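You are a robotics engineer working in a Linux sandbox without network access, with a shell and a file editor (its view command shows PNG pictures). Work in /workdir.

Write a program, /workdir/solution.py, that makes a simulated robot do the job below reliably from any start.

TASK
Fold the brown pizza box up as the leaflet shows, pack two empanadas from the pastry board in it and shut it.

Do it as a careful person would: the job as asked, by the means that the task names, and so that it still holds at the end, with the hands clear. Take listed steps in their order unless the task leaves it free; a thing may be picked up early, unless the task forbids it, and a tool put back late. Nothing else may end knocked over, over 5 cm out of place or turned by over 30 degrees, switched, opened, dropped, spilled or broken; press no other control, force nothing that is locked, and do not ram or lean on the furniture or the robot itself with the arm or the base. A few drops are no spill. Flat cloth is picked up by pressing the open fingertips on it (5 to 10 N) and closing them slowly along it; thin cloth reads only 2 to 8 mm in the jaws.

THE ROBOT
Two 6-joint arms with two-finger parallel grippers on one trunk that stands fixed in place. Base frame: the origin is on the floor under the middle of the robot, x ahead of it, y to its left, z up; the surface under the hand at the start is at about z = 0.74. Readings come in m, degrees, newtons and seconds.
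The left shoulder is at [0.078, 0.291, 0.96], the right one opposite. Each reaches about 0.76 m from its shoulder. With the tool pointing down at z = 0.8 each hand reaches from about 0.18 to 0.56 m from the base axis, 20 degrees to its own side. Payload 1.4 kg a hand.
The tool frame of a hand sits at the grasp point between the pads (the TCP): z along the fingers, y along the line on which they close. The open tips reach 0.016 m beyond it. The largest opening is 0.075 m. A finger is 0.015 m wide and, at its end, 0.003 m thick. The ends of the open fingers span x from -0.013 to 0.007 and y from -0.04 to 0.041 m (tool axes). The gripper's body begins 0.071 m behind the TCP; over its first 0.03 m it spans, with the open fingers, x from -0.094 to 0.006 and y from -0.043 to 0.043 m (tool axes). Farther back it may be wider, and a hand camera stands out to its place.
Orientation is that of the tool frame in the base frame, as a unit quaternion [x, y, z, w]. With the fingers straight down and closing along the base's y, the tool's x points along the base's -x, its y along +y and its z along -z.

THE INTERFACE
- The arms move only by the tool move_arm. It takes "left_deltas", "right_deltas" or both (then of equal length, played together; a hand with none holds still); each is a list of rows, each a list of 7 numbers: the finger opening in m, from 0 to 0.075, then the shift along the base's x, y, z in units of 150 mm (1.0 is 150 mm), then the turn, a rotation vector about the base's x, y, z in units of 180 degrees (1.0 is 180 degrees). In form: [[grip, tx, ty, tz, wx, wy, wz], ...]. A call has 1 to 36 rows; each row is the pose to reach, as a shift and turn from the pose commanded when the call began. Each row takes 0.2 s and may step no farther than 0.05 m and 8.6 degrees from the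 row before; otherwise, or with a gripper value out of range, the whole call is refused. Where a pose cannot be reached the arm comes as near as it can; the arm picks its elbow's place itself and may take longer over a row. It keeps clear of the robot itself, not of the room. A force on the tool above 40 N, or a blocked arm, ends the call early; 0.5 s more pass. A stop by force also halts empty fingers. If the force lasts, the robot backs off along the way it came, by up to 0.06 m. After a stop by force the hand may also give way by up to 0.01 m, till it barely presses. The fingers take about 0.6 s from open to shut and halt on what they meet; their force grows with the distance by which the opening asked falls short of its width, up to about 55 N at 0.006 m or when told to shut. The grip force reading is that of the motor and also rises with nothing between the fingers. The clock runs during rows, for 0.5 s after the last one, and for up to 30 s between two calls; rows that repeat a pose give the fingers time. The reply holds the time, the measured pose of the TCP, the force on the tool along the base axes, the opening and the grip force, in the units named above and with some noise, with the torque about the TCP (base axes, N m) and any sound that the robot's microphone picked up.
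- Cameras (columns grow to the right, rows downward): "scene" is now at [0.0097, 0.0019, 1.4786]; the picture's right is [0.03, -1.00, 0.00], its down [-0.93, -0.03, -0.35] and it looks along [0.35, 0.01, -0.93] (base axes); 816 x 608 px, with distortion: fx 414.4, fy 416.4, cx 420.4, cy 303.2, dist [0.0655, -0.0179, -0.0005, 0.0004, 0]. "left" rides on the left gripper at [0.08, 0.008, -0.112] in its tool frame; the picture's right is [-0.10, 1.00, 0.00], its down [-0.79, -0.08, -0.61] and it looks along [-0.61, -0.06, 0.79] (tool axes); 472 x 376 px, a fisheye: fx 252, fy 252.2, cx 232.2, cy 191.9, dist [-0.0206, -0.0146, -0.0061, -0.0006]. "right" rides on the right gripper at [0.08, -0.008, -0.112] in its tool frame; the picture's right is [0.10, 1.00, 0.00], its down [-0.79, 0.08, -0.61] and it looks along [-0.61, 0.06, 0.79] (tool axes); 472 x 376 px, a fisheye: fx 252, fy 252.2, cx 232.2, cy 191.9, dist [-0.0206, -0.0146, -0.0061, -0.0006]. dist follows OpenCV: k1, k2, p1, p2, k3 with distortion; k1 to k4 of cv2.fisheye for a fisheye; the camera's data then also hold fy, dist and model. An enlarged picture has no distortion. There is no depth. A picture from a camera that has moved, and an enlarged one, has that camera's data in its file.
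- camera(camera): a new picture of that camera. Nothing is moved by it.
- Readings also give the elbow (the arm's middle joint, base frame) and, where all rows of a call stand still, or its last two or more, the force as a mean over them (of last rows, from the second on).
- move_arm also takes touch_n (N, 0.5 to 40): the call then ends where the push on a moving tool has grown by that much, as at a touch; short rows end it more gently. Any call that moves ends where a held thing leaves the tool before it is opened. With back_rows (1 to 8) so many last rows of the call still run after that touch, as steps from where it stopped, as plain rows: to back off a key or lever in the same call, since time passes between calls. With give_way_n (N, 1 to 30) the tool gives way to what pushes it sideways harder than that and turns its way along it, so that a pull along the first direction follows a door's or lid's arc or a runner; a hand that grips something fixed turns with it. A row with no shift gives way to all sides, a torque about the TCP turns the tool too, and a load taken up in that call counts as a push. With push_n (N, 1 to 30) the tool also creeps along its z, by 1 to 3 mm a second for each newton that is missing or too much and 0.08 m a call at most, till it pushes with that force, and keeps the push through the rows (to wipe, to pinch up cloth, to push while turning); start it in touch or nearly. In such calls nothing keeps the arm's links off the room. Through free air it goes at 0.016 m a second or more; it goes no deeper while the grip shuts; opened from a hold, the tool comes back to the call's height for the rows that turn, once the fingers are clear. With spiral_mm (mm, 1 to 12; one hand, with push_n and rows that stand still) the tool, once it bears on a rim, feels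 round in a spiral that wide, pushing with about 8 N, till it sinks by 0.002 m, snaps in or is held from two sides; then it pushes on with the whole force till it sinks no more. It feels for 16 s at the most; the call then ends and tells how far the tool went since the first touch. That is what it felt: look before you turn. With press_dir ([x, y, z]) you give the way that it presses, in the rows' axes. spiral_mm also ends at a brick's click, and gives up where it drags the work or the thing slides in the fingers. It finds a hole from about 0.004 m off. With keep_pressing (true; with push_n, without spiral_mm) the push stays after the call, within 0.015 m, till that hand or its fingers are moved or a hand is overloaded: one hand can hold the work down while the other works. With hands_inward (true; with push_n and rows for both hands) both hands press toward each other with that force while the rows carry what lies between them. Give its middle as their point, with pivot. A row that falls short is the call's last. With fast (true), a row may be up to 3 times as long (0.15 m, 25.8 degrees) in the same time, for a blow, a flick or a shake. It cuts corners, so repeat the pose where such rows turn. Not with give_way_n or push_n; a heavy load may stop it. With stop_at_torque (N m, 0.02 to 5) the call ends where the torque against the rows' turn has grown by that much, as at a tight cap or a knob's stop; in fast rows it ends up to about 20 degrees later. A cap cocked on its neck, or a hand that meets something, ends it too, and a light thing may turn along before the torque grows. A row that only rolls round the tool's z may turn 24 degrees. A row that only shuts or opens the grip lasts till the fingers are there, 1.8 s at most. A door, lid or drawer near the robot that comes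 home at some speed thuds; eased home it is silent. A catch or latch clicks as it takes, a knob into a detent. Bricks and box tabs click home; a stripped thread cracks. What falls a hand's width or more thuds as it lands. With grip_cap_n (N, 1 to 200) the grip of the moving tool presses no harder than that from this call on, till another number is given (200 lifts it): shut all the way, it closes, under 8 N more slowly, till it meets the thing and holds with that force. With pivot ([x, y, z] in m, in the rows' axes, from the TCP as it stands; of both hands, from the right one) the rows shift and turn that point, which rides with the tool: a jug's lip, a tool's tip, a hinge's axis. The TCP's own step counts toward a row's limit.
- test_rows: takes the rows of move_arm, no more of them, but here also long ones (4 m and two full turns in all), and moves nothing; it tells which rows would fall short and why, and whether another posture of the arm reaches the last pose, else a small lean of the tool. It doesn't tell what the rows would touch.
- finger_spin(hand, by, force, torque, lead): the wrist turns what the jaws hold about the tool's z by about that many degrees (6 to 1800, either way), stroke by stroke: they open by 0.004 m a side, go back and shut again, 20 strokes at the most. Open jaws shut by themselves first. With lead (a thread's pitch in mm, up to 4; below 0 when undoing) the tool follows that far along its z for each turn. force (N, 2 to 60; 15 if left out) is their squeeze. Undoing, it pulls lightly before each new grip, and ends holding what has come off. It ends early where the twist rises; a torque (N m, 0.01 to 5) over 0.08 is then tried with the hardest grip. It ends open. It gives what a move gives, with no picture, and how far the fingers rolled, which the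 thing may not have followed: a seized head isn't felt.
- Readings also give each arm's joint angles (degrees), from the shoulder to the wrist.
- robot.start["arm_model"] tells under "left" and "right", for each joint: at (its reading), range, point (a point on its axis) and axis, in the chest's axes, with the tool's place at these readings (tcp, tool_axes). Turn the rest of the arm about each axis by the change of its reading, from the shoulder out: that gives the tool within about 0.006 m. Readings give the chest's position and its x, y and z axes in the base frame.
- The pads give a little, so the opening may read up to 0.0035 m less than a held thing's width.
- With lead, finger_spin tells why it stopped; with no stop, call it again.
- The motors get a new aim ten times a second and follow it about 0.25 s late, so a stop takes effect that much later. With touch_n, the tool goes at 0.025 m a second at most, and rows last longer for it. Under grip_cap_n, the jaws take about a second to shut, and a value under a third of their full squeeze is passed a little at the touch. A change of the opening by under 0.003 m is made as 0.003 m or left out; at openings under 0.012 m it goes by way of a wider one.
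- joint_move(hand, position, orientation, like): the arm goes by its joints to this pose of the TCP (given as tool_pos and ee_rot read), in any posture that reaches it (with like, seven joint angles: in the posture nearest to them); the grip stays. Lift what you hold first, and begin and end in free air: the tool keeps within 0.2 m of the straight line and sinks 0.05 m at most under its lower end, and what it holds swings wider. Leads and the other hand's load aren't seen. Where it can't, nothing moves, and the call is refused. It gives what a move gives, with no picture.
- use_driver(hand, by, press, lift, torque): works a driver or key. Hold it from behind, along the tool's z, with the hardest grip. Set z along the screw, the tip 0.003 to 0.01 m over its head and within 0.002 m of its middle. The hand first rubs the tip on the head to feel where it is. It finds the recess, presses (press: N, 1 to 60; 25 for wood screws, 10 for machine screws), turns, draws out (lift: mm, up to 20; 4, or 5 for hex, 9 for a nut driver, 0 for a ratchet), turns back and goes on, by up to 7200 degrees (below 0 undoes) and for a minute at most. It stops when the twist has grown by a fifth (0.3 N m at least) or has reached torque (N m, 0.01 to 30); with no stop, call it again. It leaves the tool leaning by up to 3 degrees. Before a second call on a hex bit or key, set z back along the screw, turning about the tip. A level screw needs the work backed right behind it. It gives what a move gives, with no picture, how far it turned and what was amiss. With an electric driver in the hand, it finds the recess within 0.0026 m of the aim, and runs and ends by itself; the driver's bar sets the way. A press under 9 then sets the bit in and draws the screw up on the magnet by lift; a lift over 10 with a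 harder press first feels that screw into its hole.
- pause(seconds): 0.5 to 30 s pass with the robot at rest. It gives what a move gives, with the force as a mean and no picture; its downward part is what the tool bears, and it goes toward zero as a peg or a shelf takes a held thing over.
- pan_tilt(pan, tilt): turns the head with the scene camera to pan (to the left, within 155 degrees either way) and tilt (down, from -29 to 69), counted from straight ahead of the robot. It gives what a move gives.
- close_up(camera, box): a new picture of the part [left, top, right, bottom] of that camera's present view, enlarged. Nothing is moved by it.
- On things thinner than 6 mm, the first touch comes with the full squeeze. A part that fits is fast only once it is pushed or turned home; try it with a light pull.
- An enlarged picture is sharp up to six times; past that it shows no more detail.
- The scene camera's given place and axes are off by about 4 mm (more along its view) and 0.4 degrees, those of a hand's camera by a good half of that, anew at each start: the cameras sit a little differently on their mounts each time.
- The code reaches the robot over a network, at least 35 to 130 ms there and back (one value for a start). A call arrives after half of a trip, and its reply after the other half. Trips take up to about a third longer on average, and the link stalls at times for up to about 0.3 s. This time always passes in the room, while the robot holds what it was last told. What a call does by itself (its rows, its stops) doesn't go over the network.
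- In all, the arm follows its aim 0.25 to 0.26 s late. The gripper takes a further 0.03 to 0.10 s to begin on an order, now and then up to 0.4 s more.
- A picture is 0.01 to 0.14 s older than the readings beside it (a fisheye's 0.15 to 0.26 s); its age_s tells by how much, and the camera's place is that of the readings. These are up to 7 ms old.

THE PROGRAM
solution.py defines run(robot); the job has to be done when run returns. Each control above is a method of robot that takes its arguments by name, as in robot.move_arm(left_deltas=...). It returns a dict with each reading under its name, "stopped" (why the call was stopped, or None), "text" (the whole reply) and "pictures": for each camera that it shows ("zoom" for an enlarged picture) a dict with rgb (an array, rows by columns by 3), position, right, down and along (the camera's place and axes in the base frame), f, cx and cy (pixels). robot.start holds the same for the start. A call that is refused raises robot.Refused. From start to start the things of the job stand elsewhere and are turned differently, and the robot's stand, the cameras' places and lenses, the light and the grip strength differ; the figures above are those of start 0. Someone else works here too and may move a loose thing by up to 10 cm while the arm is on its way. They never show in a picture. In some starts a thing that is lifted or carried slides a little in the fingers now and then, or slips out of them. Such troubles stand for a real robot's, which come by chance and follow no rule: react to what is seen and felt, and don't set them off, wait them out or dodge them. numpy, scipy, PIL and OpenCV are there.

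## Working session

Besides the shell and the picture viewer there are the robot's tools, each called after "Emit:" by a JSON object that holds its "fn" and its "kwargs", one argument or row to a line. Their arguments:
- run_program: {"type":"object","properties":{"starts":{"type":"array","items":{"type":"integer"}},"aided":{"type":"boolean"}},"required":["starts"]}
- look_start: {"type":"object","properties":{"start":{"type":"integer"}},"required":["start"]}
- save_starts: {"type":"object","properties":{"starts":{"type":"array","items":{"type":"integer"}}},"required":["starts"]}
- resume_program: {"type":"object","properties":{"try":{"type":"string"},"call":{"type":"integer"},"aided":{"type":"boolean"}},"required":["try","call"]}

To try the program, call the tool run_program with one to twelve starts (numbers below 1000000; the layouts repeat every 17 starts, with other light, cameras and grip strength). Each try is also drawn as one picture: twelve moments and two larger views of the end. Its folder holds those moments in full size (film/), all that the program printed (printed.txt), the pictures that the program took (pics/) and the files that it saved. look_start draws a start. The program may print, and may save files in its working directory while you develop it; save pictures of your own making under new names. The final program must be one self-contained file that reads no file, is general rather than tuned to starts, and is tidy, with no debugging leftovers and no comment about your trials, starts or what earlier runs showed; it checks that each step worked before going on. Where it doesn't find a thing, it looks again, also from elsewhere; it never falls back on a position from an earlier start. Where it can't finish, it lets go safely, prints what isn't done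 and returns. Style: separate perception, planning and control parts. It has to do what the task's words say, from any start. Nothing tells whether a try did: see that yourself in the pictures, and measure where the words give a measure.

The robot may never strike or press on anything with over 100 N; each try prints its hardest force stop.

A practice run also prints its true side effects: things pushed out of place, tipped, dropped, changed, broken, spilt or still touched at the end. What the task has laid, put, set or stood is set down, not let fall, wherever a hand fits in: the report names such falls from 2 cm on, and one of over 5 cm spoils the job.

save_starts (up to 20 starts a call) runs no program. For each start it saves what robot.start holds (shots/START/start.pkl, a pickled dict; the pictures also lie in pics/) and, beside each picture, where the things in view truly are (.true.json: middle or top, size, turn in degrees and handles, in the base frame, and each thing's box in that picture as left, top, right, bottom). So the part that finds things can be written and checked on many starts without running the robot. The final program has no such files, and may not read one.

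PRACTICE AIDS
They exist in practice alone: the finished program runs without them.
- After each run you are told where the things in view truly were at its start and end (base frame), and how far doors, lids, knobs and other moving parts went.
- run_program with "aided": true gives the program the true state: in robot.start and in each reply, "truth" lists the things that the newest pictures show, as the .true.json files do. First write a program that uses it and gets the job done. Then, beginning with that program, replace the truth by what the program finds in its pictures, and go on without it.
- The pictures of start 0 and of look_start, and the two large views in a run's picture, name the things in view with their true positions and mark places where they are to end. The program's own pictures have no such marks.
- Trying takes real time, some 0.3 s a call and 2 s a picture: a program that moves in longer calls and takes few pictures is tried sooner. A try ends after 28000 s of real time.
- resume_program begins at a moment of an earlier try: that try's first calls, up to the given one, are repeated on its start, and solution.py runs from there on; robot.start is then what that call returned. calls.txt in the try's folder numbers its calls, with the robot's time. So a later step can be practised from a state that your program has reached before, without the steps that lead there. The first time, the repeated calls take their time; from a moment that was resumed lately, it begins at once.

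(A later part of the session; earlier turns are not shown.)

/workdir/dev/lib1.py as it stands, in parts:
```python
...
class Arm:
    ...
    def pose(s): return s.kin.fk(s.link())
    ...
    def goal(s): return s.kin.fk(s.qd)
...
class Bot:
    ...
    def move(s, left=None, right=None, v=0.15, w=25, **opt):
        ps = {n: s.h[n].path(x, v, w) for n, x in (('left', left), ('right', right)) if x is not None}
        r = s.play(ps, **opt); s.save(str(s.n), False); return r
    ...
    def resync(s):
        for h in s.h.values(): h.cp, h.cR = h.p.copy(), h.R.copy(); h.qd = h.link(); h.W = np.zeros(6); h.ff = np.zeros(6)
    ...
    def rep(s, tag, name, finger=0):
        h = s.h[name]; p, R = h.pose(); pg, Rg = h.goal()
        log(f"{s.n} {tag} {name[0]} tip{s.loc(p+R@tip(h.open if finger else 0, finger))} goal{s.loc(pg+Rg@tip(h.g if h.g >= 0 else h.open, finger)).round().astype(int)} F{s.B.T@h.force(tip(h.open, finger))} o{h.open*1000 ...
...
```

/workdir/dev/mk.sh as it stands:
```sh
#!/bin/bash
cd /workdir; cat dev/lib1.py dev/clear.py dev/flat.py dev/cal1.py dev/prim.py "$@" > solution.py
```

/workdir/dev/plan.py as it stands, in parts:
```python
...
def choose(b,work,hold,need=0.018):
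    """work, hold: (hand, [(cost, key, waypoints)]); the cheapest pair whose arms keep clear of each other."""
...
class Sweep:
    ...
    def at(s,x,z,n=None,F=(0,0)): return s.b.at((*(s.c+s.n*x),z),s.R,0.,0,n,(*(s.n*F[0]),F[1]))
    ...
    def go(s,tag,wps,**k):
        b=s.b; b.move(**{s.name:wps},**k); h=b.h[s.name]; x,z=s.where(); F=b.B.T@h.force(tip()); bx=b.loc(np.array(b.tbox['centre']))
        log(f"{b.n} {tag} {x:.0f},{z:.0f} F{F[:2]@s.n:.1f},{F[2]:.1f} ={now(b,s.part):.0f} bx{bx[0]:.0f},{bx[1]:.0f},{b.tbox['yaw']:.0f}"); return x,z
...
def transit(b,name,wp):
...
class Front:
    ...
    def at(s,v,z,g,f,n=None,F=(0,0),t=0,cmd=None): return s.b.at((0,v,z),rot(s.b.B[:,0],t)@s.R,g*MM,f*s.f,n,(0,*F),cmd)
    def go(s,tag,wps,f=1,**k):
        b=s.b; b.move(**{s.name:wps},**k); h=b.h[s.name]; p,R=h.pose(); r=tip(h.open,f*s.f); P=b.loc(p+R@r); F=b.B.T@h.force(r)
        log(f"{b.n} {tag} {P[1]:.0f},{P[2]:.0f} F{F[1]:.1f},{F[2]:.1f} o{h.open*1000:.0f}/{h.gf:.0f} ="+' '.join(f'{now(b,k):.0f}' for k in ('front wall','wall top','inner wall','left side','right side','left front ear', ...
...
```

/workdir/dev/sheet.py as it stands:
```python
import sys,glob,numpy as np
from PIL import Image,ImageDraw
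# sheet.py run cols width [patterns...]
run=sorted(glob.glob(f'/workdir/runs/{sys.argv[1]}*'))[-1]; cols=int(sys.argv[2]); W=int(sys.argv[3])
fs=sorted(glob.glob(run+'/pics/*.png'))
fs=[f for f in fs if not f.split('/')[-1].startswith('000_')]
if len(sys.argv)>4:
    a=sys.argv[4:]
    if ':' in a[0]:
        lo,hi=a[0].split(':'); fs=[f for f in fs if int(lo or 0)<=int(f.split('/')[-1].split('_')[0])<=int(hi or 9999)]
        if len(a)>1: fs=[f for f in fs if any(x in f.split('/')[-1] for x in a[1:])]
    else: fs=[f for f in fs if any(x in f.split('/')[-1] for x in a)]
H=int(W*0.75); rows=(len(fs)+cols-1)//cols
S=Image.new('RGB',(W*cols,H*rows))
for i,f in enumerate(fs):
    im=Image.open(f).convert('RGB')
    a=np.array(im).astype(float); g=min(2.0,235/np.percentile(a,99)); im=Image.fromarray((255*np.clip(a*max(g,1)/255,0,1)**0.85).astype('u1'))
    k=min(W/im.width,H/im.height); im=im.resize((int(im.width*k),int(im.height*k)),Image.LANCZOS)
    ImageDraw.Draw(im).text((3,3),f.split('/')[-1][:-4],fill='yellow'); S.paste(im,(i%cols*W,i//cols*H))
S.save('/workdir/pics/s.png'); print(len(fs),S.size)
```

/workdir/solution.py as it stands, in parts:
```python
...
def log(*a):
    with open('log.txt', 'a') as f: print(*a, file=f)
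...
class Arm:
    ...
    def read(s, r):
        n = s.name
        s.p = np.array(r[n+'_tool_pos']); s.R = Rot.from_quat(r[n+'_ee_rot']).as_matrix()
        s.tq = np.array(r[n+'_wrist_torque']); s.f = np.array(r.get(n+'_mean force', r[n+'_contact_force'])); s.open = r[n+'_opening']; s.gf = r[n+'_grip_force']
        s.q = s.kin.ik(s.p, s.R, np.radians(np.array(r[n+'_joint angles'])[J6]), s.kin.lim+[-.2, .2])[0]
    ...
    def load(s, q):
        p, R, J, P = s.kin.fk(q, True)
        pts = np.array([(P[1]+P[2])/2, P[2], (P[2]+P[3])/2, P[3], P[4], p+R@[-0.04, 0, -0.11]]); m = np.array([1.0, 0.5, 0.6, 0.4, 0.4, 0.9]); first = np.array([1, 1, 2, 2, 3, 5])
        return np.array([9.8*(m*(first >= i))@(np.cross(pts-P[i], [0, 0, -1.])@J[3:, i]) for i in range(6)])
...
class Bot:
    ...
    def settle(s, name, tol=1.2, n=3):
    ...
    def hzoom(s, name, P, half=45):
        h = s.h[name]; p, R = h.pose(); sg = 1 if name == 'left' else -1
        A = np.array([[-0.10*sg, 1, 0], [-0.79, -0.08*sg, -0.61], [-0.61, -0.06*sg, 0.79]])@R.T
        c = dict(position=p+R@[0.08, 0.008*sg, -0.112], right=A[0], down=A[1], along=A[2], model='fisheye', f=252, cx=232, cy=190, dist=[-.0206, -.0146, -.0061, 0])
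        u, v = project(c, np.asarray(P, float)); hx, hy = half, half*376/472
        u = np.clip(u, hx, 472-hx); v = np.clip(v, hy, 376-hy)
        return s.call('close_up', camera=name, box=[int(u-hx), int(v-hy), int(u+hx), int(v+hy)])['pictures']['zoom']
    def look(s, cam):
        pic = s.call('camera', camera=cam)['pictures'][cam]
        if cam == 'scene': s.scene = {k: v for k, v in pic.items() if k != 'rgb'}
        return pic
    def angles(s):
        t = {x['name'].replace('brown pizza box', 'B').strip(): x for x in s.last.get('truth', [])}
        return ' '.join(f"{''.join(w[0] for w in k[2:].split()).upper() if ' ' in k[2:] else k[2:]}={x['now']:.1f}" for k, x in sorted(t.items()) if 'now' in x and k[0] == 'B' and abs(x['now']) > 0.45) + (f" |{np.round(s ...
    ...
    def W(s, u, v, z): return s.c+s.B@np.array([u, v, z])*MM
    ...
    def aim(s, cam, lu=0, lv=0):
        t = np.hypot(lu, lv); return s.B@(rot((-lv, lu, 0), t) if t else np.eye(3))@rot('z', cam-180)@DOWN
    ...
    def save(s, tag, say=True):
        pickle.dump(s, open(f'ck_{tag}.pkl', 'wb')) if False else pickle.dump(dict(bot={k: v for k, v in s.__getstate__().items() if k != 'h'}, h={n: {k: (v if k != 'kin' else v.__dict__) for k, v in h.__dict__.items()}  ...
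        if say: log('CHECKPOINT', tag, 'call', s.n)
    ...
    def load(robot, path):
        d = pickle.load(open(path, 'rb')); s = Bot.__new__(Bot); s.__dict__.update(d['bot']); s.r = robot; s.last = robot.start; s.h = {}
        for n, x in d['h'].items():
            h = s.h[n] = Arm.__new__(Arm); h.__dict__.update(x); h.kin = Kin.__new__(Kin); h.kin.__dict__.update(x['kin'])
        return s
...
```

Emit:
{"fn": "resume_program", "kwargs": {
  "try": "runs/040_start16",
  "call": 203,
  "aided": true
}}

```text
start 16: the program ran to its end; ended at 464 s after 10 calls; force stops 0; side effects: empanada box is still touched; empanada box inner is still touched; picture: runs/042_start16/film.png
truly, at the start (base frame, m): brown pizza box middle [0.387, 0.152, 0.741], turned -6.0 degrees; empanada middle [0.333, -0.188, 0.769], turned 117.0 degrees; brown pizza box inside top [0.387, 0.153, 0.743], turned -6.0 degrees; empanada middle [0.41, -0.136, 0.769], turned 129.0 degrees; pastry board middle [0.372, -0.162, 0.747], turned 124.0 degrees; brown pizza box left side middle [0.285, 0.163, 0.741], turned to 0.0 degrees (shut 90.0, open 0.0); brown pizza box left front ear middle [0.274, 0.063, 0.741], turned to -0.0 degrees (shut 90.0, open 0.0); brown pizza box front wall middle [0.377, 0.054, 0.741], turned to -0.0 degrees (shut 90.0, open 0.0); brown pizza box wall top middle [0.374, 0.029, 0.741], turned to -0.0 degrees (shut 90.0, open 0.0); brown pizza box inner wall middle [0.372, 0.005, 0.741], turned to 0.0 degrees (shut 90.0, open 0.0); brown pizza box left back ear middle [0.295, 0.26, 0.741], turned to 0.0 degrees (shut 90.0, open 0.0); brown pizza box back wall middle [0.398, 0.249, 0.741], turned to -0.0 degrees (shut 90.0, open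 0.0); brown pizza box right side middle [0.49, 0.141, 0.741], turned to 0.0 degrees (shut 90.0, open 0.0); brown pizza box right front ear middle [0.479, 0.041, 0.741], turned to -0.0 degrees (shut 90.0, open 0.0); brown pizza box right back ear middle [0.5, 0.238, 0.741], turned to 0.0 degrees (shut 90.0, open 0.0); brown pizza box left lid wing middle [0.315, 0.354, 0.741], turned to 0.0 degrees (shut 90.0, open 0.0)
truly, at the end (base frame, m): brown pizza box middle [0.39, 0.151, 0.741], turned -6.0 degrees; empanada middle [0.333, -0.188, 0.769], turned 117.0 degrees; brown pizza box inside top [0.39, 0.153, 0.743], turned -6.0 degrees; empanada middle [0.41, -0.136, 0.769], turned 129.0 degrees; brown pizza box front wall middle [0.381, 0.075, 0.763], turned to 89.9 degrees (shut 90.0, open 0.0); brown pizza box inner wall middle [0.382, 0.082, 0.766], turned to 110.0 degrees (shut 90.0, open 0.0); brown pizza box wall top middle [0.382, 0.078, 0.786], turned to 69.9 degrees (shut 90.0, open 0.0); brown pizza box back wall middle [0.401, 0.249, 0.741], turned to 0.0 degrees (shut 90.0, open 0.0); brown pizza box left front ear middle [0.327, 0.085, 0.764], turned to 89.6 degrees (shut 90.0, open 0.0); brown pizza box left back ear middle [0.341, 0.232, 0.764], turned to 87.5 degrees (shut 90.0, open 0.0); brown pizza box right back ear middle [0.456, 0.219, 0.764], turned to 87.3 degrees (shut 90.0, open 0.0); brown pizza box left side middle [0.308, 0.161, 0.763], turned to 88.2 degrees (shut 90.0, open 0.0); brown pizza box right side middle [0.472, 0.142, 0.763], turned to 88.2 degrees (shut 90.0, open 0.0); brown pizza box lid middle [0.412, 0.341, 0.741], turned to -0.0 degrees (shut 90.0, open 0.0); brown pizza box left lid wing middle [0.32, 0.355, 0.747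], turned to 18.0 degrees (shut 90.0, open 0.0); brown pizza box right lid wing middle [0.505, 0.334, 0.743], turned to 5.1 degrees (shut 90.0, open 0.0)
truly, parts that move: brown pizza box left side turns from 90 (shut) to 0 (open) degrees: 0 at the start, 0 to 88.2 on the way, 88.2 at the end; brown pizza box left front ear turns from 90 (shut) to 0 (open) degrees: -0 at the start, -0 to 90.8 on the way, 89.6 at the end; brown pizza box front wall turns from 90 (shut) to 0 (open) degrees: -0 at the start, -0 to 90.4 on the way, 89.9 at the end; brown pizza box wall top turns from 90 (shut) to 0 (open) degrees: -0 at the start, -0 to 70.7 on the way, 69.9 at the end; brown pizza box inner wall turns from 90 (shut) to 0 (open) degrees: 0 at the start, 0 to 111.4 on the way, 110 at the end; brown pizza box left back ear turns from 90 (shut) to 0 (open) degrees: 0 at the start, 0 to 87.5 on the way, 87.5 at the end; brown pizza box back wall turns from 90 (shut) to 0 (open) degrees: -0 at the start, -0 to -0 on the way, 0 at the end; brown pizza box right side turns from 90 (shut) to 0 (open) degrees: 0 at the start, 0 to 88.2 on the way, 88.2 at the end
```

```bash
cd /workdir; grep -v "^choose" runs/042_start16/log.txt | cut -c1-200; python3 dev/sheet.py 042 4 600 "zoom"
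```

```text
204 down -66,19 F0.4,-2.5 o16/2 =89 67 100 88 88 90 -1
205 shut -71,19 F0.3,-0.5 o9/10 =90 69 111 88 88 90 -1
CHECKPOINT pinched call 205
206 press10 -72,14 F0.3,-9.8 o9/11 =90 69 111 88 88 90 -1
207 press18 -72,-1 F-0.8,-12.8 o9/11 =90 71 109 88 88 90 -1
208 press24 -74,-3 F-0.9,-18.1 o9/10 =90 71 109 88 88 90 -1
209 press29 -74,-5 F-1.1,-22.4 o9/10 =90 71 109 88 88 90 -1
210 cap25 -74,-6 F-1.2,-22.3 o9/35 =90 70 110 88 88 90 -1
212 open -70,3 F0.4,1.3 o24/0 =90 70 110 88 88 90 -1
2 (2400, 450)
```

View /workdir/pics/s.png

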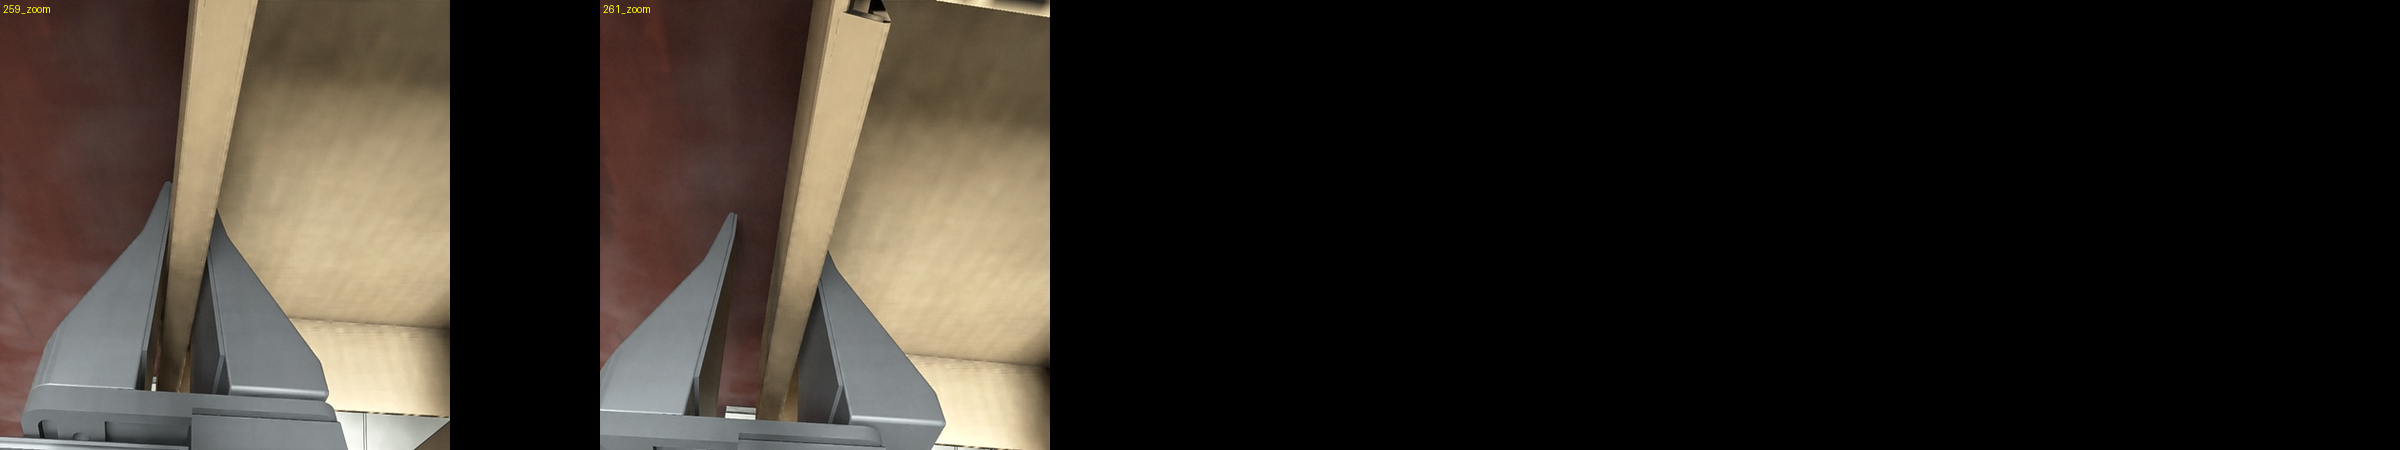

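```bash
cd /workdir; cat > dev/e36.py <<'EOF'
def run(robot):
    b=Bot.load(robot,'/workdir/runs/042_start16/ck_212.pkl'); b.n=213
    f=Front(b,b.aim(180,-12,0))
    f.go('free',[f.at(-70,10,40,0,3)]); b.hzoom('right',b.W(0,-70,10),110)
    f.go('up',[f.at(-70,65,40,0)]); f.go('close',[f.at(-72,65,0,0,4),f.at(-72,52,0,0,3)],grip_cap_n=200); b.settle('right',n=1); b.save('above')
    for N in (5,12,20,28):
        f.go(f'press{N}',[f.at(-72,47,0,0,4,(0,-N))])
    b.hzoom('right',b.W(0,-70,40),110)
    f.go('up',[f.at(-72,47,0,0,3),f.at(-72,90,0,0)]); b.look('right'); log(b.angles()); b.save('front')
EOF
bash dev/mk.sh dev/plan.py dev/p2.py dev/e36.py; python3 -c "import ast;ast.parse(open('solution.py').read())"; tail -2 runs/042_start16/calls.txt
```

```text
212 464.2 s move_arm
213 464.3 s close_up
```

Emit:
{"fn": "resume_program", "kwargs": {
  "try": "runs/042_start16",
  "call": 213,
  "aided": true
}}

```text
start 16: the program crashed; ended at 477 s after 9 calls; force stops 1, the hardest at 61 N; side effects: empanada box is still touched; empanada box front is still touched; empanada box inner is still touched; picture: runs/043_start16/film.png
truly, at the start (base frame, m): brown pizza box middle [0.387, 0.152, 0.741], turned -6.0 degrees; empanada middle [0.333, -0.188, 0.769], turned 117.0 degrees; brown pizza box inside top [0.387, 0.153, 0.743], turned -6.0 degrees; empanada middle [0.41, -0.136, 0.769], turned 129.0 degrees; pastry board middle [0.372, -0.162, 0.747], turned 124.0 degrees; brown pizza box left side middle [0.285, 0.163, 0.741], turned to 0.0 degrees (shut 90.0, open 0.0); brown pizza box left front ear middle [0.274, 0.063, 0.741], turned to -0.0 degrees (shut 90.0, open 0.0); brown pizza box front wall middle [0.377, 0.054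, 0.741], turned to -0.0 degrees (shut 90.0, open 0.0); brown pizza box wall top middle [0.374, 0.029, 0.741], turned to -0.0 degrees (shut 90.0, open 0.0); brown pizza box inner wall middle [0.372, 0.005, 0.741], turned to 0.0 degrees (shut 90.0, open 0.0); brown pizza box left back ear middle [0.295, 0.26, 0.741], turned to 0.0 degrees (shut 90.0, open 0.0); brown pizza box back wall middle [0.398, 0.249, 0.741], turned to -0.0 degrees (shut 90.0, open 0.0); brown pizza box right side middle [0.49, 0.141, 0.741], turned to 0.0 degrees (shut 90.0, open 0.0); brown pizza box right front ear middle [0.479, 0.041, 0.741], turned to -0.0 degrees (shut 90.0, open 0.0); brown pizza box right back ear middle [0.5, 0.238, 0.741], turned to 0.0 degrees (shut 90.0, open 0.0); brown pizza box left lid wing middle [0.315, 0.354, 0.741], turned to 0.0 degrees (shut 90.0, open 0.0)
truly, at the end (base frame, m): brown pizza box middle [0.39, 0.144, 0.742], turned -6.0 degrees; empanada middle [0.333, -0.188, 0.769], turned 117.0 degrees; brown pizza box inside top [0.39, 0.145, 0.743], turned -6.0 degrees; empanada middle [0.41, -0.136, 0.769], turned 129.0 degrees; brown pizza box front wall middle [0.382, 0.068, 0.763], turned to 90.8 degrees (shut 90.0, open 0.0); brown pizza box inner wall middle [0.382, 0.075, 0.768], turned to 129.0 degrees (shut 90.0, open 0.0); brown pizza box wall top middle [0.382, 0.07, 0.787], turned to 42.8 degrees (shut 90.0, open 0.0); brown pizza box back wall middle [0.4, 0.241, 0.742], turned to 0.1 degrees (shut 90.0, open 0.0); brown pizza box left front ear middle [0.328, 0.076, 0.763], turned to 90.1 degrees (shut 90.0, open 0.0); brown pizza box left back ear middle [0.341, 0.223, 0.763], turned to 87.2 degrees (shut 90.0, open 0.0); brown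 pizza box right back ear middle [0.454, 0.212, 0.763], turned to 87.0 degrees (shut 90.0, open 0.0); brown pizza box left side middle [0.309, 0.152, 0.763], turned to 90.6 degrees (shut 90.0, open 0.0); brown pizza box right side middle [0.47, 0.135, 0.763], turned to 90.6 degrees (shut 90.0, open 0.0); brown pizza box lid middle [0.409, 0.334, 0.742], turned to -0.1 degrees (shut 90.0, open 0.0); brown pizza box left lid wing middle [0.318, 0.346, 0.747], turned to 18.0 degrees (shut 90.0, open 0.0); brown pizza box right lid wing middle [0.502, 0.327, 0.743], turned to 5.1 degrees (shut 90.0, open 0.0)
truly, parts that move: brown pizza box left side turns from 90 (shut) to 0 (open) degrees: 0 at the start, 0 to 90.6 on the way, 90.6 at the end; brown pizza box left front ear turns from 90 (shut) to 0 (open) degrees: -0 at the start, -0 to 90.8 on the way, 90.1 at the end; brown pizza box front wall turns from 90 (shut) to 0 (open) degrees: -0 at the start, -0 to 90.8 on the way, 90.8 at the end; brown pizza box wall top turns from 90 (shut) to 0 (open) degrees: -0 at the start, -3.1 to 70.7 on the way, 42.8 at the end; brown pizza box inner wall turns from 90 (shut) to 0 (open) degrees: 0 at the start, 0 to 130.7 on the way, 129 at the end; brown pizza box left back ear turns from 90 (shut) to 0 (open) degrees: 0 at the start, 0 to 87.5 on the way, 87.2 at the end; brown pizza box back wall turns from 90 (shut) to 0 (open) degrees: -0 at the start, -0 to 10.8 on the way, 0.1 at the end; brown pizza box right side turns from 90 (shut) to 0 (open) degrees: 0 at the start, 0 to 90.7 on the way, 90.6 at the end
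Traceback (most recent call last):
  File "solution.py", line 514, in run
    f.go(f'press{N}',[f.at(-72,47,0,0,4,(0,-N))])
    ~~~~^^^^^^^^^^^^^^^^^^^^^^^^^^^^^^^^^^^^^^^^^
  File "solution.py", line 458, in go
    b=s.b; b.move(**{s.name:wps},**k); h=b.h[s.name]; p,R=h.pose(); r=tip(h.open,f*s.f); P=b.loc(p+R@r); F=b.B.T@h.force(r)
           ~~~~~~^^^^^^^^^^^^^^^^^^^^
  File "solution.py", line 124, in move
    r = s.play(ps, **opt); s.save(str(s.n), False); return r
  File "solution.py", line 141, in play
    if 'held thing' not in (r['stopped'] or ''): raise RuntimeError('stop')
                                                 ^^^^^^^^^^^^^^^^^^^^^^^^^^
RuntimeError: stop
```

```bash
cd /workdir; grep -v "^choose" runs/043_start16/log.txt | cut -c1-200; python3 dev/sheet.py 043 2 600 "zoom"
```

```text
214 free -50,7 F-0.7,1.0 o40/0 =86 55 89 88 88 89 -1
216 up -47,52 F-1.5,4.0 o41/6 =73 28 94 88 88 88 -1
217 close -50,45 F-0.9,2.1 o37/54 =77 -3 124 88 88 88 -1
CHECKPOINT above call 218
219 press5 -54,33 F-1.3,-0.6 o37/54 =78 0 124 90 90 89 -1
220 press12 -58,19 F-1.6,-3.2 o37/54 =81 3 124 90 91 90 -1
221 press20 -59,17 F-1.3,-10.5 o36/52 =81 3 124 90 91 89 -1
STOP stopped in row 4 (right hand): the force on the tool passed its limit at 61 N (the readings are from after the stop); the commanded pose is now the measured one []
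2 (1200, 450)
```

View /workdir/pics/s.png

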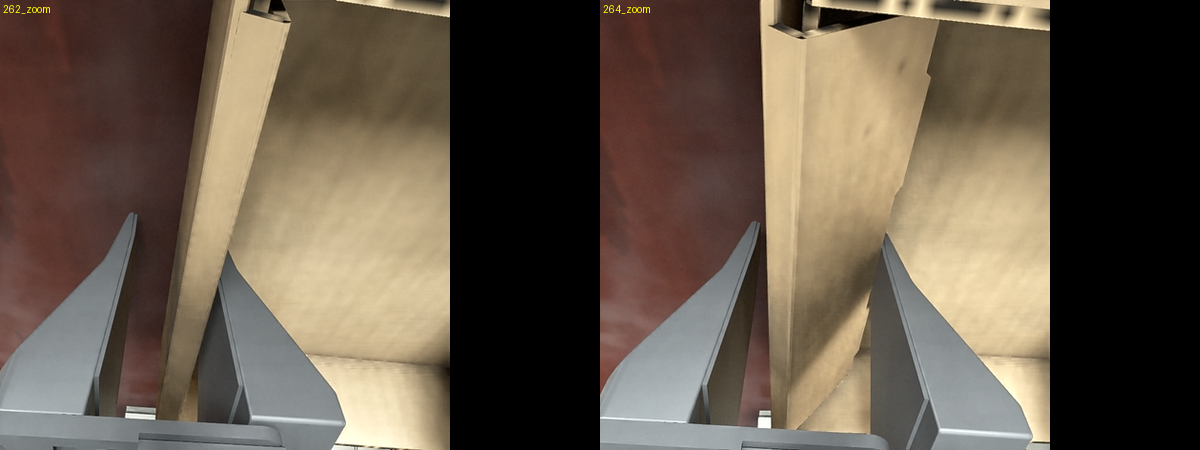

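```bash
cd /workdir
cat > dev/e37.py <<'EOF'
def run(robot):
    b=Bot.load(robot,'/workdir/runs/040_start16/ck_202.pkl'); b.n=203
    if 'DRY' not in globals():
        for h in b.h.values(): h.read(robot.start)
    b.resync(); b.h['right'].g=0.013
    f=Front(b,b.aim(180,-12,0))
    f.go('shut',[f.at(-73,22,10,0,7,cmd=-1)],grip_cap_n=26); b.save('pinched')
    for N in (15,24,30,34):
        f.go(f'press{N}',[f.at(-73,20,10,0,3,(0,-N),cmd=-1)])
    f.go('ease',[f.at(-73,15,10,0,3,(0,-6),cmd=-1)])
    r=b.h['right']; P=r.goal()
    mk=lambda u,c,lu,lv:[b.at((u,-70.5,z),b.aim(c,lu,lv),F=(0,0,-N)) for z,N in ((62,0),(46,25))]
    W=[(abs(c-180)/60+np.hypot(lu,lv)/20,(u,c,lu,lv),mk(u,c,lu,lv)) for u in (-70,70) for c in (135,160,180,200,225) for lu in (-30,-15,0,15) for lv in (30,40,50,58) if np.hypot(lu,lv)<62]
    w,_=choose(b,('left',W),('right',[(0,0,[(P[0],P[1],0.009,None,np.zeros(6))])]),0.012)
    u,c,lu,lv=w; R=b.aim(c,lu,lv); transit(b,'left',b.at((u,-20,90),R)); b.move(left=[b.at((u,-70.5,58),R)]); b.settle('left'); b.rep('above','left'); b.hzoom('left',b.W(u,-70,46),60); b.save('above')
    for N in (4,12,20,28):
        b.move(left=[b.at((u,-70.5,46),R,n=4,F=(0,0,-N))]); b.rep(f'top{N}','left')
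    b.hzoom('left',b.W(u,-70,46),60)
    b.move(left=[b.at((u,-70.5,47),R,n=3),b.at((u,-60,65),R),b.at((u,-20,90),R)]); b.rep('off','left')
    f.go('open',[f.at(-73,12,10,0,2,cmd=-1),f.at(-73,12,40,0,4),f.at(-60,12,70,0,3)],grip_cap_n=200); b.hzoom('right',b.W(0,-70,10),110); b.save('open')
EOF
bash dev/mk.sh dev/plan.py dev/p2.py dev/e37.py; timeout 500 python3 dev/dry.py 16 2>&1 | tail -12; grep choose /tmp/dry/log.txt
```

```text
  File "/workdir/dev/dry.py", line 20, in <module>
    f=Fake(); G['run'](f); print('dry ok',f.n,'calls',round(f.t),'s')
              ~~~~~~~~^^^
  File "solution.py", line 522, in run
    u,c,lu,lv=w; R=b.aim(c,lu,lv); transit(b,'left',b.at((u,-20,90),R)); b.move(left=[b.at((u,-70.5,58),R)]); b.settle('left'); b.rep('above','left'); b.hzoom('left',b.W(u,-70,46),60); b.save('above')
                                   ~~~~~~~^^^^^^^^^^^^^^^^^^^^^^^^^^^^^
  File "solution.py", line 420, in transit
    q1=h.solve(wp[0],wp[1],h.kin.at); out=np.array([1 if name=='left' else -1,0,0,0,0,0])*0.45
  File "solution.py", line 75, in solve
    if not ok: raise Unreachable(f'{s.name} {p*1000} {np.degrees(q)}')
               ^^^^^^^^^^^^^^^^^^^^^^^^^^^^^^^^^^^^^^^^^^^^^^^^^^^^^^^
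Unreachable: left [465.4 135.3 838.2] [ 4.9 75.3 37.3 85.5 41.3  8.8]
choose 15 ((70, 200, 15, 50), 0) 99
```

```bash
cd /workdir; sed -i 's/mk=lambda u,c,lu,lv:\[b.at((u,-70.5,z),b.aim(c,lu,lv),F=(0,0,-N)) for z,N in ((62,0),(46,25))\]/mk=lambda u,c,lu,lv:[b.at((u,v,z),b.aim(c,lu,lv),F=(0,0,-N)) for v,z,N in ((-30,75,0),(-70.5,58,0),(-70.5,46,25))]/; s/(u,-20,90)/(u,-30,75)/g' dev/e37.py
bash dev/mk.sh dev/plan.py dev/p2.py dev/e37.py; timeout 500 python3 dev/dry.py 16 2>&1 | tail -12; grep choose /tmp/dry/log.txt
```

```text
call 212 clear 13 row 3/4
call 214 clear 15 row 0/4
call 215 clear 18 row 0/4
call 216 clear 18 row 0/4
call 217 clear 18 row 0/4
call 219 clear 17 row 3/8
dry ok 18 calls 26 s
choose 13 ((-70, 200, 0, 58), 0) 105
```

Emit:
{"fn": "resume_program", "kwargs": {
  "try": "runs/040_start16",
  "call": 203,
  "aided": true
}}

```text
start 16: the program ran to its end; ended at 482 s after 21 calls; force stops 0; side effects: empanada box is still touched; picture: runs/044_start16/film.png
truly, at the start (base frame, m): brown pizza box middle [0.387, 0.152, 0.741], turned -6.0 degrees; empanada middle [0.333, -0.188, 0.769], turned 117.0 degrees; brown pizza box inside top [0.387, 0.153, 0.743], turned -6.0 degrees; empanada middle [0.41, -0.136, 0.769], turned 129.0 degrees; pastry board middle [0.372, -0.162, 0.747], turned 124.0 degrees; brown pizza box left side middle [0.285, 0.163, 0.741], turned to 0.0 degrees (shut 90.0, open 0.0); brown pizza box left front ear middle [0.274, 0.063, 0.741], turned to -0.0 degrees (shut 90.0, open 0.0); brown pizza box front wall middle [0.377, 0.054, 0.741], turned to -0.0 degrees (shut 90.0, open 0.0); brown pizza box wall top middle [0.374, 0.029, 0.741], turned to -0.0 degrees (shut 90.0, open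 0.0); brown pizza box inner wall middle [0.372, 0.005, 0.741], turned to 0.0 degrees (shut 90.0, open 0.0); brown pizza box left back ear middle [0.295, 0.26, 0.741], turned to 0.0 degrees (shut 90.0, open 0.0); brown pizza box back wall middle [0.398, 0.249, 0.741], turned to -0.0 degrees (shut 90.0, open 0.0); brown pizza box right side middle [0.49, 0.141, 0.741], turned to 0.0 degrees (shut 90.0, open 0.0); brown pizza box right front ear middle [0.479, 0.041, 0.741], turned to -0.0 degrees (shut 90.0, open 0.0); brown pizza box right back ear middle [0.5, 0.238, 0.741], turned to 0.0 degrees (shut 90.0, open 0.0); brown pizza box left lid wing middle [0.315, 0.354, 0.741], turned to 0.0 degrees (shut 90.0, open 0.0)
truly, at the end (base frame, m): brown pizza box middle [0.39, 0.158, 0.742], turned -5.0 degrees; empanada middle [0.333, -0.188, 0.769], turned 117.0 degrees; brown pizza box inside top [0.39, 0.16, 0.743], turned -5.0 degrees; empanada middle [0.41, -0.136, 0.769], turned 129.0 degrees; brown pizza box front wall middle [0.382, 0.068, 0.759], turned to 51.7 degrees (shut 90.0, open 0.0); brown pizza box inner wall middle [0.382, 0.075, 0.791], turned to 66.9 degrees (shut 90.0, open 0.0); brown pizza box wall top middle [0.381, 0.055, 0.779], turned to 37.9 degrees (shut 90.0, open 0.0); brown pizza box left front ear middle [0.328, 0.088, 0.764], turned to 85.2 degrees (shut 90.0, open 0.0); brown pizza box left side middle [0.307, 0.165, 0.763], turned to 87.5 degrees (shut 90.0, open 0.0); brown pizza box left back ear middle [0.338, 0.237, 0.764], turned to 87.4 degrees (shut 90.0, open 0.0); brown pizza box right side middle [0.472, 0.151, 0.763], turned to 85.4 degrees (shut 90.0, open 0.0); brown pizza box back wall middle [0.398, 0.256, 0.742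], turned to -0.0 degrees (shut 90.0, open 0.0); brown pizza box right back ear middle [0.455, 0.227, 0.765], turned to 87.2 degrees (shut 90.0, open 0.0); brown pizza box left lid wing middle [0.314, 0.359, 0.747], turned to 18.0 degrees (shut 90.0, open 0.0); brown pizza box lid middle [0.406, 0.349, 0.741], turned to 0.0 degrees (shut 90.0, open 0.0); pastry board middle [0.372, -0.162, 0.747], turned 124.0 degrees
truly, parts that move: brown pizza box left side turns from 90 (shut) to 0 (open) degrees: 0 at the start, 0 to 88.1 on the way, 87.5 at the end; brown pizza box left front ear turns from 90 (shut) to 0 (open) degrees: -0 at the start, -0 to 90.8 on the way, 85.2 at the end; brown pizza box front wall turns from 90 (shut) to 0 (open) degrees: -0 at the start, -0 to 90.5 on the way, 51.7 at the end; brown pizza box wall top turns from 90 (shut) to 0 (open) degrees: -0 at the start, -0 to 69.5 on the way, 37.9 at the end; brown pizza box inner wall turns from 90 (shut) to 0 (open) degrees: 0 at the start, 0 to 112.5 on the way, 66.9 at the end; brown pizza box left back ear turns from 90 (shut) to 0 (open) degrees: 0 at the start, 0 to 87.5 on the way, 87.4 at the end; brown pizza box back wall turns from 90 (shut) to 0 (open) degrees: -0 at the start, -0 to 0.1 on the way, -0 at the end; brown pizza box right side turns from 90 (shut) to 0 (open) degrees: 0 at the start, 0 to 88.1 on the way, 85.4 at the end
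```

```bash
cd /workdir; grep -v "^choose" runs/044_start16/log.txt | cut -c1-200 | sed 's/LBE=[^ ]* //; s/RBE=[^ ]* //; s/LLW=[^ ]* //; s/RLW=[^ ]* //'; python3 dev/sheet.py 044 4 500 "zoom"
```

```text
204 shut -72,20 F0.6,0.4 o8/37 =90 68 112 88 88 90 -1
CHECKPOINT pinched call 204
205 press15 -72,14 F0.1,-13.3 o8/38 =90 68 112 88 88 90 -1
206 press24 -74,11 F0.0,-21.5 o8/38 =90 68 112 88 88 90 -1
207 press30 -76,5 F-0.4,-25.7 o8/37 =90 68 112 88 88 90 -1
208 press34 -76,4 F-0.5,-29.4 o8/38 =90 68 112 88 88 90 -1
209 ease -72,15 F0.7,-6.5 o8/38 =90 68 112 88 88 90 -1
215 above l tip[-76.8 -69.6  54.2] goal[-70 -70  58] F[ 1.5 -0.3  0.4] o0/38 FW=90.4 IW=112.3 LFE=89.8 LS=88.1 RS=88.1 WT=67.7 |[0 0 1]-6,0
CHECKPOINT above call 216
217 top4 l tip[-74.7 -65.7  29.3] goal[-70 -70  46] F[ 1.1  1.1 -0.1] o0/39 FW=90.4 IW=112.3 LFE=89.8 LS=88.0 RS=88.1 WT=67.7 |[-1  0  1]-5,0
218 top12 l tip[-73.5 -63.9  24.3] goal[-70 -70  46] F[ 1.   1.4 -6.5] o0/39 FW=90.4 IW=112.4 LFE=89.8 LS=88.0 RS=88.1 WT=67.6 |[-1  0  1]-5,0
219 top20 l tip[-72.2 -61.2  19.7] goal[-70 -70  46] F[  1.    1.  -13.6] o0/39 FW=90.4 IW=112.4 LFE=89.8 LS=88.0 RS=88.1 WT=67.5 |[-1  0  1]-5,0
220 top28 l tip[-72.2 -58.5  13.2] goal[-70 -70  46] F[  1.5   0.8 -19.7] o0/39 FW=90.4 IW=112.5 LFE=89.8 LS=88.0 RS=88.0 WT=67.4 |[-1  0  1]-5,0
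222 off l tip[-74.9 -25.9  72.3] goal[-70 -30  75] F[ 2.1 -4.1 -1.3] o0/39 FW=90.4 IW=112.5 LFE=89.8 LS=88.0 RS=88.0 WT=67.4 |[-1  0  1]-5,0
223 open -31,4 F-0.2,2.0 o70/0 =52 38 67 88 85 85 -1
CHECKPOINT open call 224
3 (2000, 375)
```

View /workdir/pics/s.png

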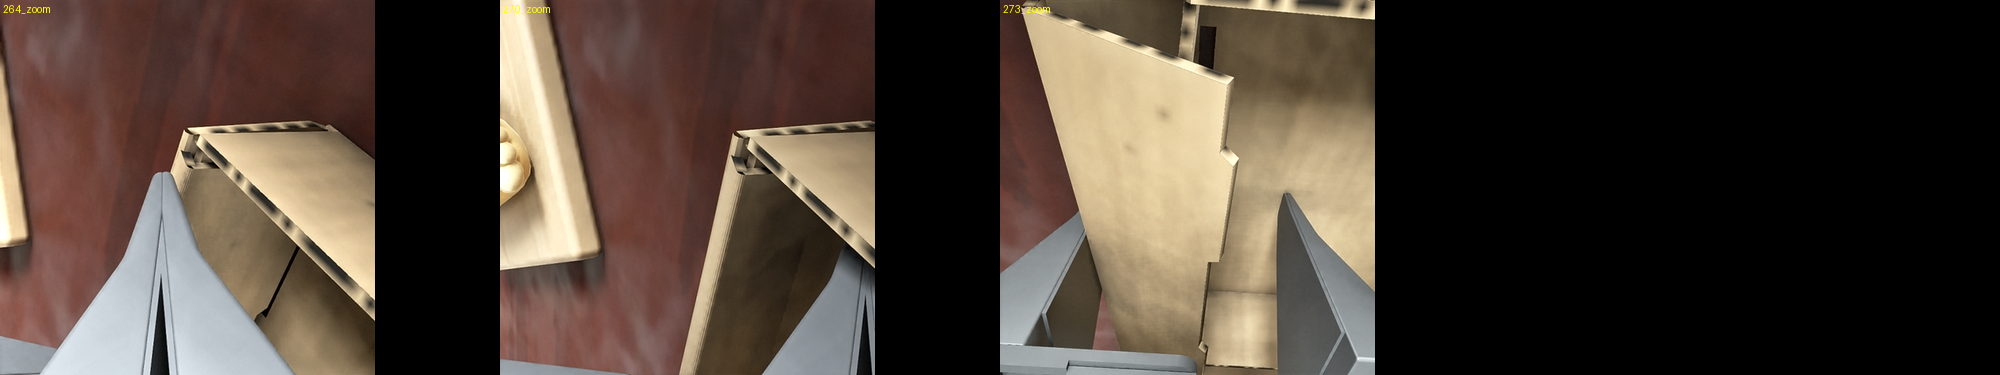

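```bash
cd /workdir
cat > dev/e38.py <<'EOF'
def run(robot):
    b=Bot.load(robot,'/workdir/runs/040_start16/ck_202.pkl'); b.n=203
    if 'DRY' not in globals():
        for h in b.h.values(): h.read(robot.start)
    b.resync(); b.h['right'].g=0.013
    f=Front(b,b.aim(180,-12,0))
    f.go('shut',[f.at(-73,20,10,0,7,cmd=-1)],grip_cap_n=20); b.save('pinched')
    for t in (0,5,10,15,20,26):
        f.go(f'roll{t}',[f.at(-68,18,10+.45*t,1,3,(0,-24),-t,cmd=-1)]); p,R=b.h['right'].pose(); log('   lean',np.degrees(np.arcsin(-(b.B.T@R[:,2])[1])).round(1),b.angles()[-18:])
        if 'click' in b.last['text']: break
    b.hzoom('right',b.W(0,-70,10),110)
    f.go('back',[f.at(-68,18,10,1,4,(0,-8),0,cmd=-1)])
    f.go('open',[f.at(-73,14,40,0,4),f.at(-60,14,70,0,3)],grip_cap_n=200); b.hzoom('right',b.W(0,-70,10),110); b.save('open')
EOF
bash dev/mk.sh dev/plan.py dev/p2.py dev/e38.py; timeout 500 python3 dev/dry.py 16 2>&1 | tail -12
```

```text
  File "solution.py", line 458, in go
    b=s.b; b.move(**{s.name:wps},**k); h=b.h[s.name]; p,R=h.pose(); r=tip(h.open,f*s.f); P=b.loc(p+R@r); F=b.B.T@h.force(r)
           ~~~~~~^^^^^^^^^^^^^^^^^^^^
  File "solution.py", line 123, in move
    ps = {n: s.h[n].path(x, v, w) for n, x in (('left', left), ('right', right)) if x is not None}
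             ~~~~~~~~~~~^^^^^^^^^
  File "solution.py", line 87, in path
    q = s.solve(p+(p1-p)*t, rexp(rv*t)@R, q); out.append((q, g+(g1-g)*t if g1 > -0.5 and g > -0.5 else g1, W+(W1-W)*t))
  File "solution.py", line 75, in solve
    if not ok: raise Unreachable(f'{s.name} {p*1000} {np.degrees(q)}')
               ^^^^^^^^^^^^^^^^^^^^^^^^^^^^^^^^^^^^^^^^^^^^^^^^^^^^^^^
Unreachable: right [382.3  79.3 775.6] [ 51.   85.8   9.1  88.1 106.4  56.4]
```

```bash
cd /workdir; sed -i 's/f=Front(b,b.aim(180,-12,0))/f=Front(b,b.aim(180,-30,0)); f.go("lean",[f.at(-73,20,14,0,5)])/; s/(0,5,10,15,20,26)/(0,5,10,14,18)/' dev/e38.py
bash dev/mk.sh dev/plan.py dev/p2.py dev/e38.py; timeout 500 python3 dev/dry.py 16 2>&1 | tail -3
```

```text
call 212 clear 6 row 0/4
call 213 clear 17 row 6/7
dry ok 11 calls 14 s
```

```bash
cd /workdir; sed -i "s/f=Front(b,b.aim(180,-30,0));/p,R=b.h['left'].goal(); b.move(left=[(p+[0,0,.02],R,0.),(p+[0,.1,.09],R,0.)]); f=Front(b,b.aim(180,-30,0));/" dev/e38.py
bash dev/mk.sh dev/plan.py dev/p2.py dev/e38.py; timeout 500 python3 dev/dry.py 16 2>&1 | tail -3
```

```text
dry ok 12 calls 16 s
```

Emit:
{"fn": "resume_program", "kwargs": {
  "try": "runs/040_start16",
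  "call": 203,
  "aided": true
}}

```text
start 16: the program ran to its end; ended at 470 s after 12 calls; force stops 0; side effects: empanada box roll is still touched; picture: runs/045_start16/film.png
truly, at the start (base frame, m): brown pizza box middle [0.387, 0.152, 0.741], turned -6.0 degrees; empanada middle [0.333, -0.188, 0.769], turned 117.0 degrees; brown pizza box inside top [0.387, 0.153, 0.743], turned -6.0 degrees; empanada middle [0.41, -0.136, 0.769], turned 129.0 degrees; pastry board middle [0.372, -0.162, 0.747], turned 124.0 degrees; brown pizza box left side middle [0.285, 0.163, 0.741], turned to 0.0 degrees (shut 90.0, open 0.0); brown pizza box left front ear middle [0.274, 0.063, 0.741], turned to -0.0 degrees (shut 90.0, open 0.0); brown pizza box front wall middle [0.377, 0.054, 0.741], turned to -0.0 degrees (shut 90.0, open 0.0); brown pizza box wall top middle [0.374, 0.029, 0.741], turned to -0.0 degrees (shut 90.0, open 0.0); brown pizza box inner wall middle [0.372, 0.005, 0.741], turned to 0.0 degrees (shut 90.0, open 0.0); brown pizza box left back ear middle [0.295, 0.26, 0.741], turned to 0.0 degrees (shut 90.0, open 0.0); brown pizza box back wall middle [0.398, 0.249, 0.741], turned to -0.0 degrees (shut 90.0, open 0.0); brown pizza box right side middle [0.49, 0.141, 0.741], turned to 0.0 degrees (shut 90.0, open 0.0); brown pizza box right front ear middle [0.479, 0.041, 0.741], turned to -0.0 degrees (shut 90.0, open 0.0); brown pizza box right back ear middle [0.5, 0.238, 0.741], turned to 0.0 degrees (shut 90.0, open 0.0); brown pizza box left lid wing middle [0.315, 0.354, 0.741], turned to 0.0 degrees (shut 90.0, open 0.0)
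truly, at the end (base frame, m): brown pizza box middle [0.388, 0.153, 0.742], turned -6.0 degrees; empanada middle [0.333, -0.188, 0.769], turned 117.0 degrees; brown pizza box inside top [0.388, 0.155, 0.743], turned -6.0 degrees; empanada middle [0.41, -0.136, 0.769], turned 129.0 degrees; brown pizza box front wall middle [0.379, 0.064, 0.759], turned to 51.8 degrees (shut 90.0, open 0.0); brown pizza box inner wall middle [0.38, 0.071, 0.79], turned to 64.4 degrees (shut 90.0, open 0.0); brown pizza box wall top middle [0.378, 0.051, 0.779], turned to 42.6 degrees (shut 90.0, open 0.0); brown pizza box left front ear middle [0.325, 0.084, 0.764], turned to 85.2 degrees (shut 90.0, open 0.0); brown pizza box left side middle [0.306, 0.161, 0.763], turned to 87.5 degrees (shut 90.0, open 0.0); brown pizza box lid middle [0.406, 0.344, 0.741], turned to 0.0 degrees (shut 90.0, open 0.0); brown pizza box right side middle [0.471, 0.145, 0.763], turned to 85.4 degrees (shut 90.0, open 0.0); brown pizza box back wall middle [0.397, 0.251, 0.742], turned to -0.0 degrees (shut 90.0, open 0.0); brown pizza box left back ear middle [0.337, 0.233, 0.764], turned to 87.3 degrees (shut 90.0, open 0.0); brown pizza box left lid wing middle [0.314, 0.355, 0.747], turned to 18.0 degrees (shut 90.0, open 0.0); brown pizza box right back ear middle [0.454, 0.222, 0.765], turned to 87.1 degrees (shut 90.0, open 0.0); brown pizza box right lid wing middle [0.499, 0.338, 0.743], turned to 5.1 degrees (shut 90.0, open 0.0)
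truly, parts that move: brown pizza box left side turns from 90 (shut) to 0 (open) degrees: 0 at the start, 0 to 88.4 on the way, 87.5 at the end; brown pizza box left front ear turns from 90 (shut) to 0 (open) degrees: -0 at the start, -0 to 90.8 on the way, 85.2 at the end; brown pizza box front wall turns from 90 (shut) to 0 (open) degrees: -0 at the start, -0 to 90.6 on the way, 51.8 at the end; brown pizza box wall top turns from 90 (shut) to 0 (open) degrees: -0 at the start, -0 to 74.8 on the way, 42.6 at the end; brown pizza box inner wall turns from 90 (shut) to 0 (open) degrees: 0 at the start, 0 to 110.6 on the way, 64.4 at the end; brown pizza box left back ear turns from 90 (shut) to 0 (open) degrees: 0 at the start, 0 to 87.5 on the way, 87.3 at the end; brown pizza box back wall turns from 90 (shut) to 0 (open) degrees: -0 at the start, -1 to 0.2 on the way, -0 at the end; brown pizza box right side turns from 90 (shut) to 0 (open) degrees: 0 at the start, 0 to 88.4 on the way, 85.4 at the end
```

```bash
cd /workdir; grep -v "^choose" runs/045_start16/log.txt | cut -c1-200 | sed 's/LBE=[^ ]* //; s/RBE=[^ ]* //; s/LLW=[^ ]* //; s/RLW=[^ ]* //'; python3 dev/sheet.py 045 2 700 "zoom"
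```

```text
205 lean -66,21 F0.0,-0.5 o13/3 =89 69 104 88 88 90 -1
206 shut -68,21 F-0.3,0.1 o9/34 =90 69 111 88 88 90 -1
CHECKPOINT pinched call 206
207 roll0 -73,7 F-1.0,-21.0 o9/34 =90 69 111 88 88 90 -1
   lean 0.7 =69.4 |[1 2 2]-7,1
208 roll5 -71,9 F-0.8,-21.4 o10/23 =91 72 108 88 88 90 -1
   lean 4.8 =71.7 |[1 2 1]-7,0
209 roll10 -70,9 F-0.4,-21.8 o12/23 =91 73 107 88 88 90 -1
   lean 9.3 =73.2 |[1 2 1]-7,0
210 roll14 -69,9 F-0.5,-21.7 o14/24 =91 74 106 88 88 90 -1
   lean 12.2 =74.2 |[1 2 1]-7,0
211 roll18 -70,8 F-0.7,-21.2 o16/23 =91 75 106 88 88 90 -1
   lean 15.5 =74.8 |[1 2 1]-7,0
213 back -71,14 F-0.3,-6.8 o9/17 =90 74 107 88 88 90 -1
214 open -33,5 F0.0,2.0 o70/0 =52 43 64 88 85 85 -1
CHECKPOINT open call 215
2 (1400, 525)
```

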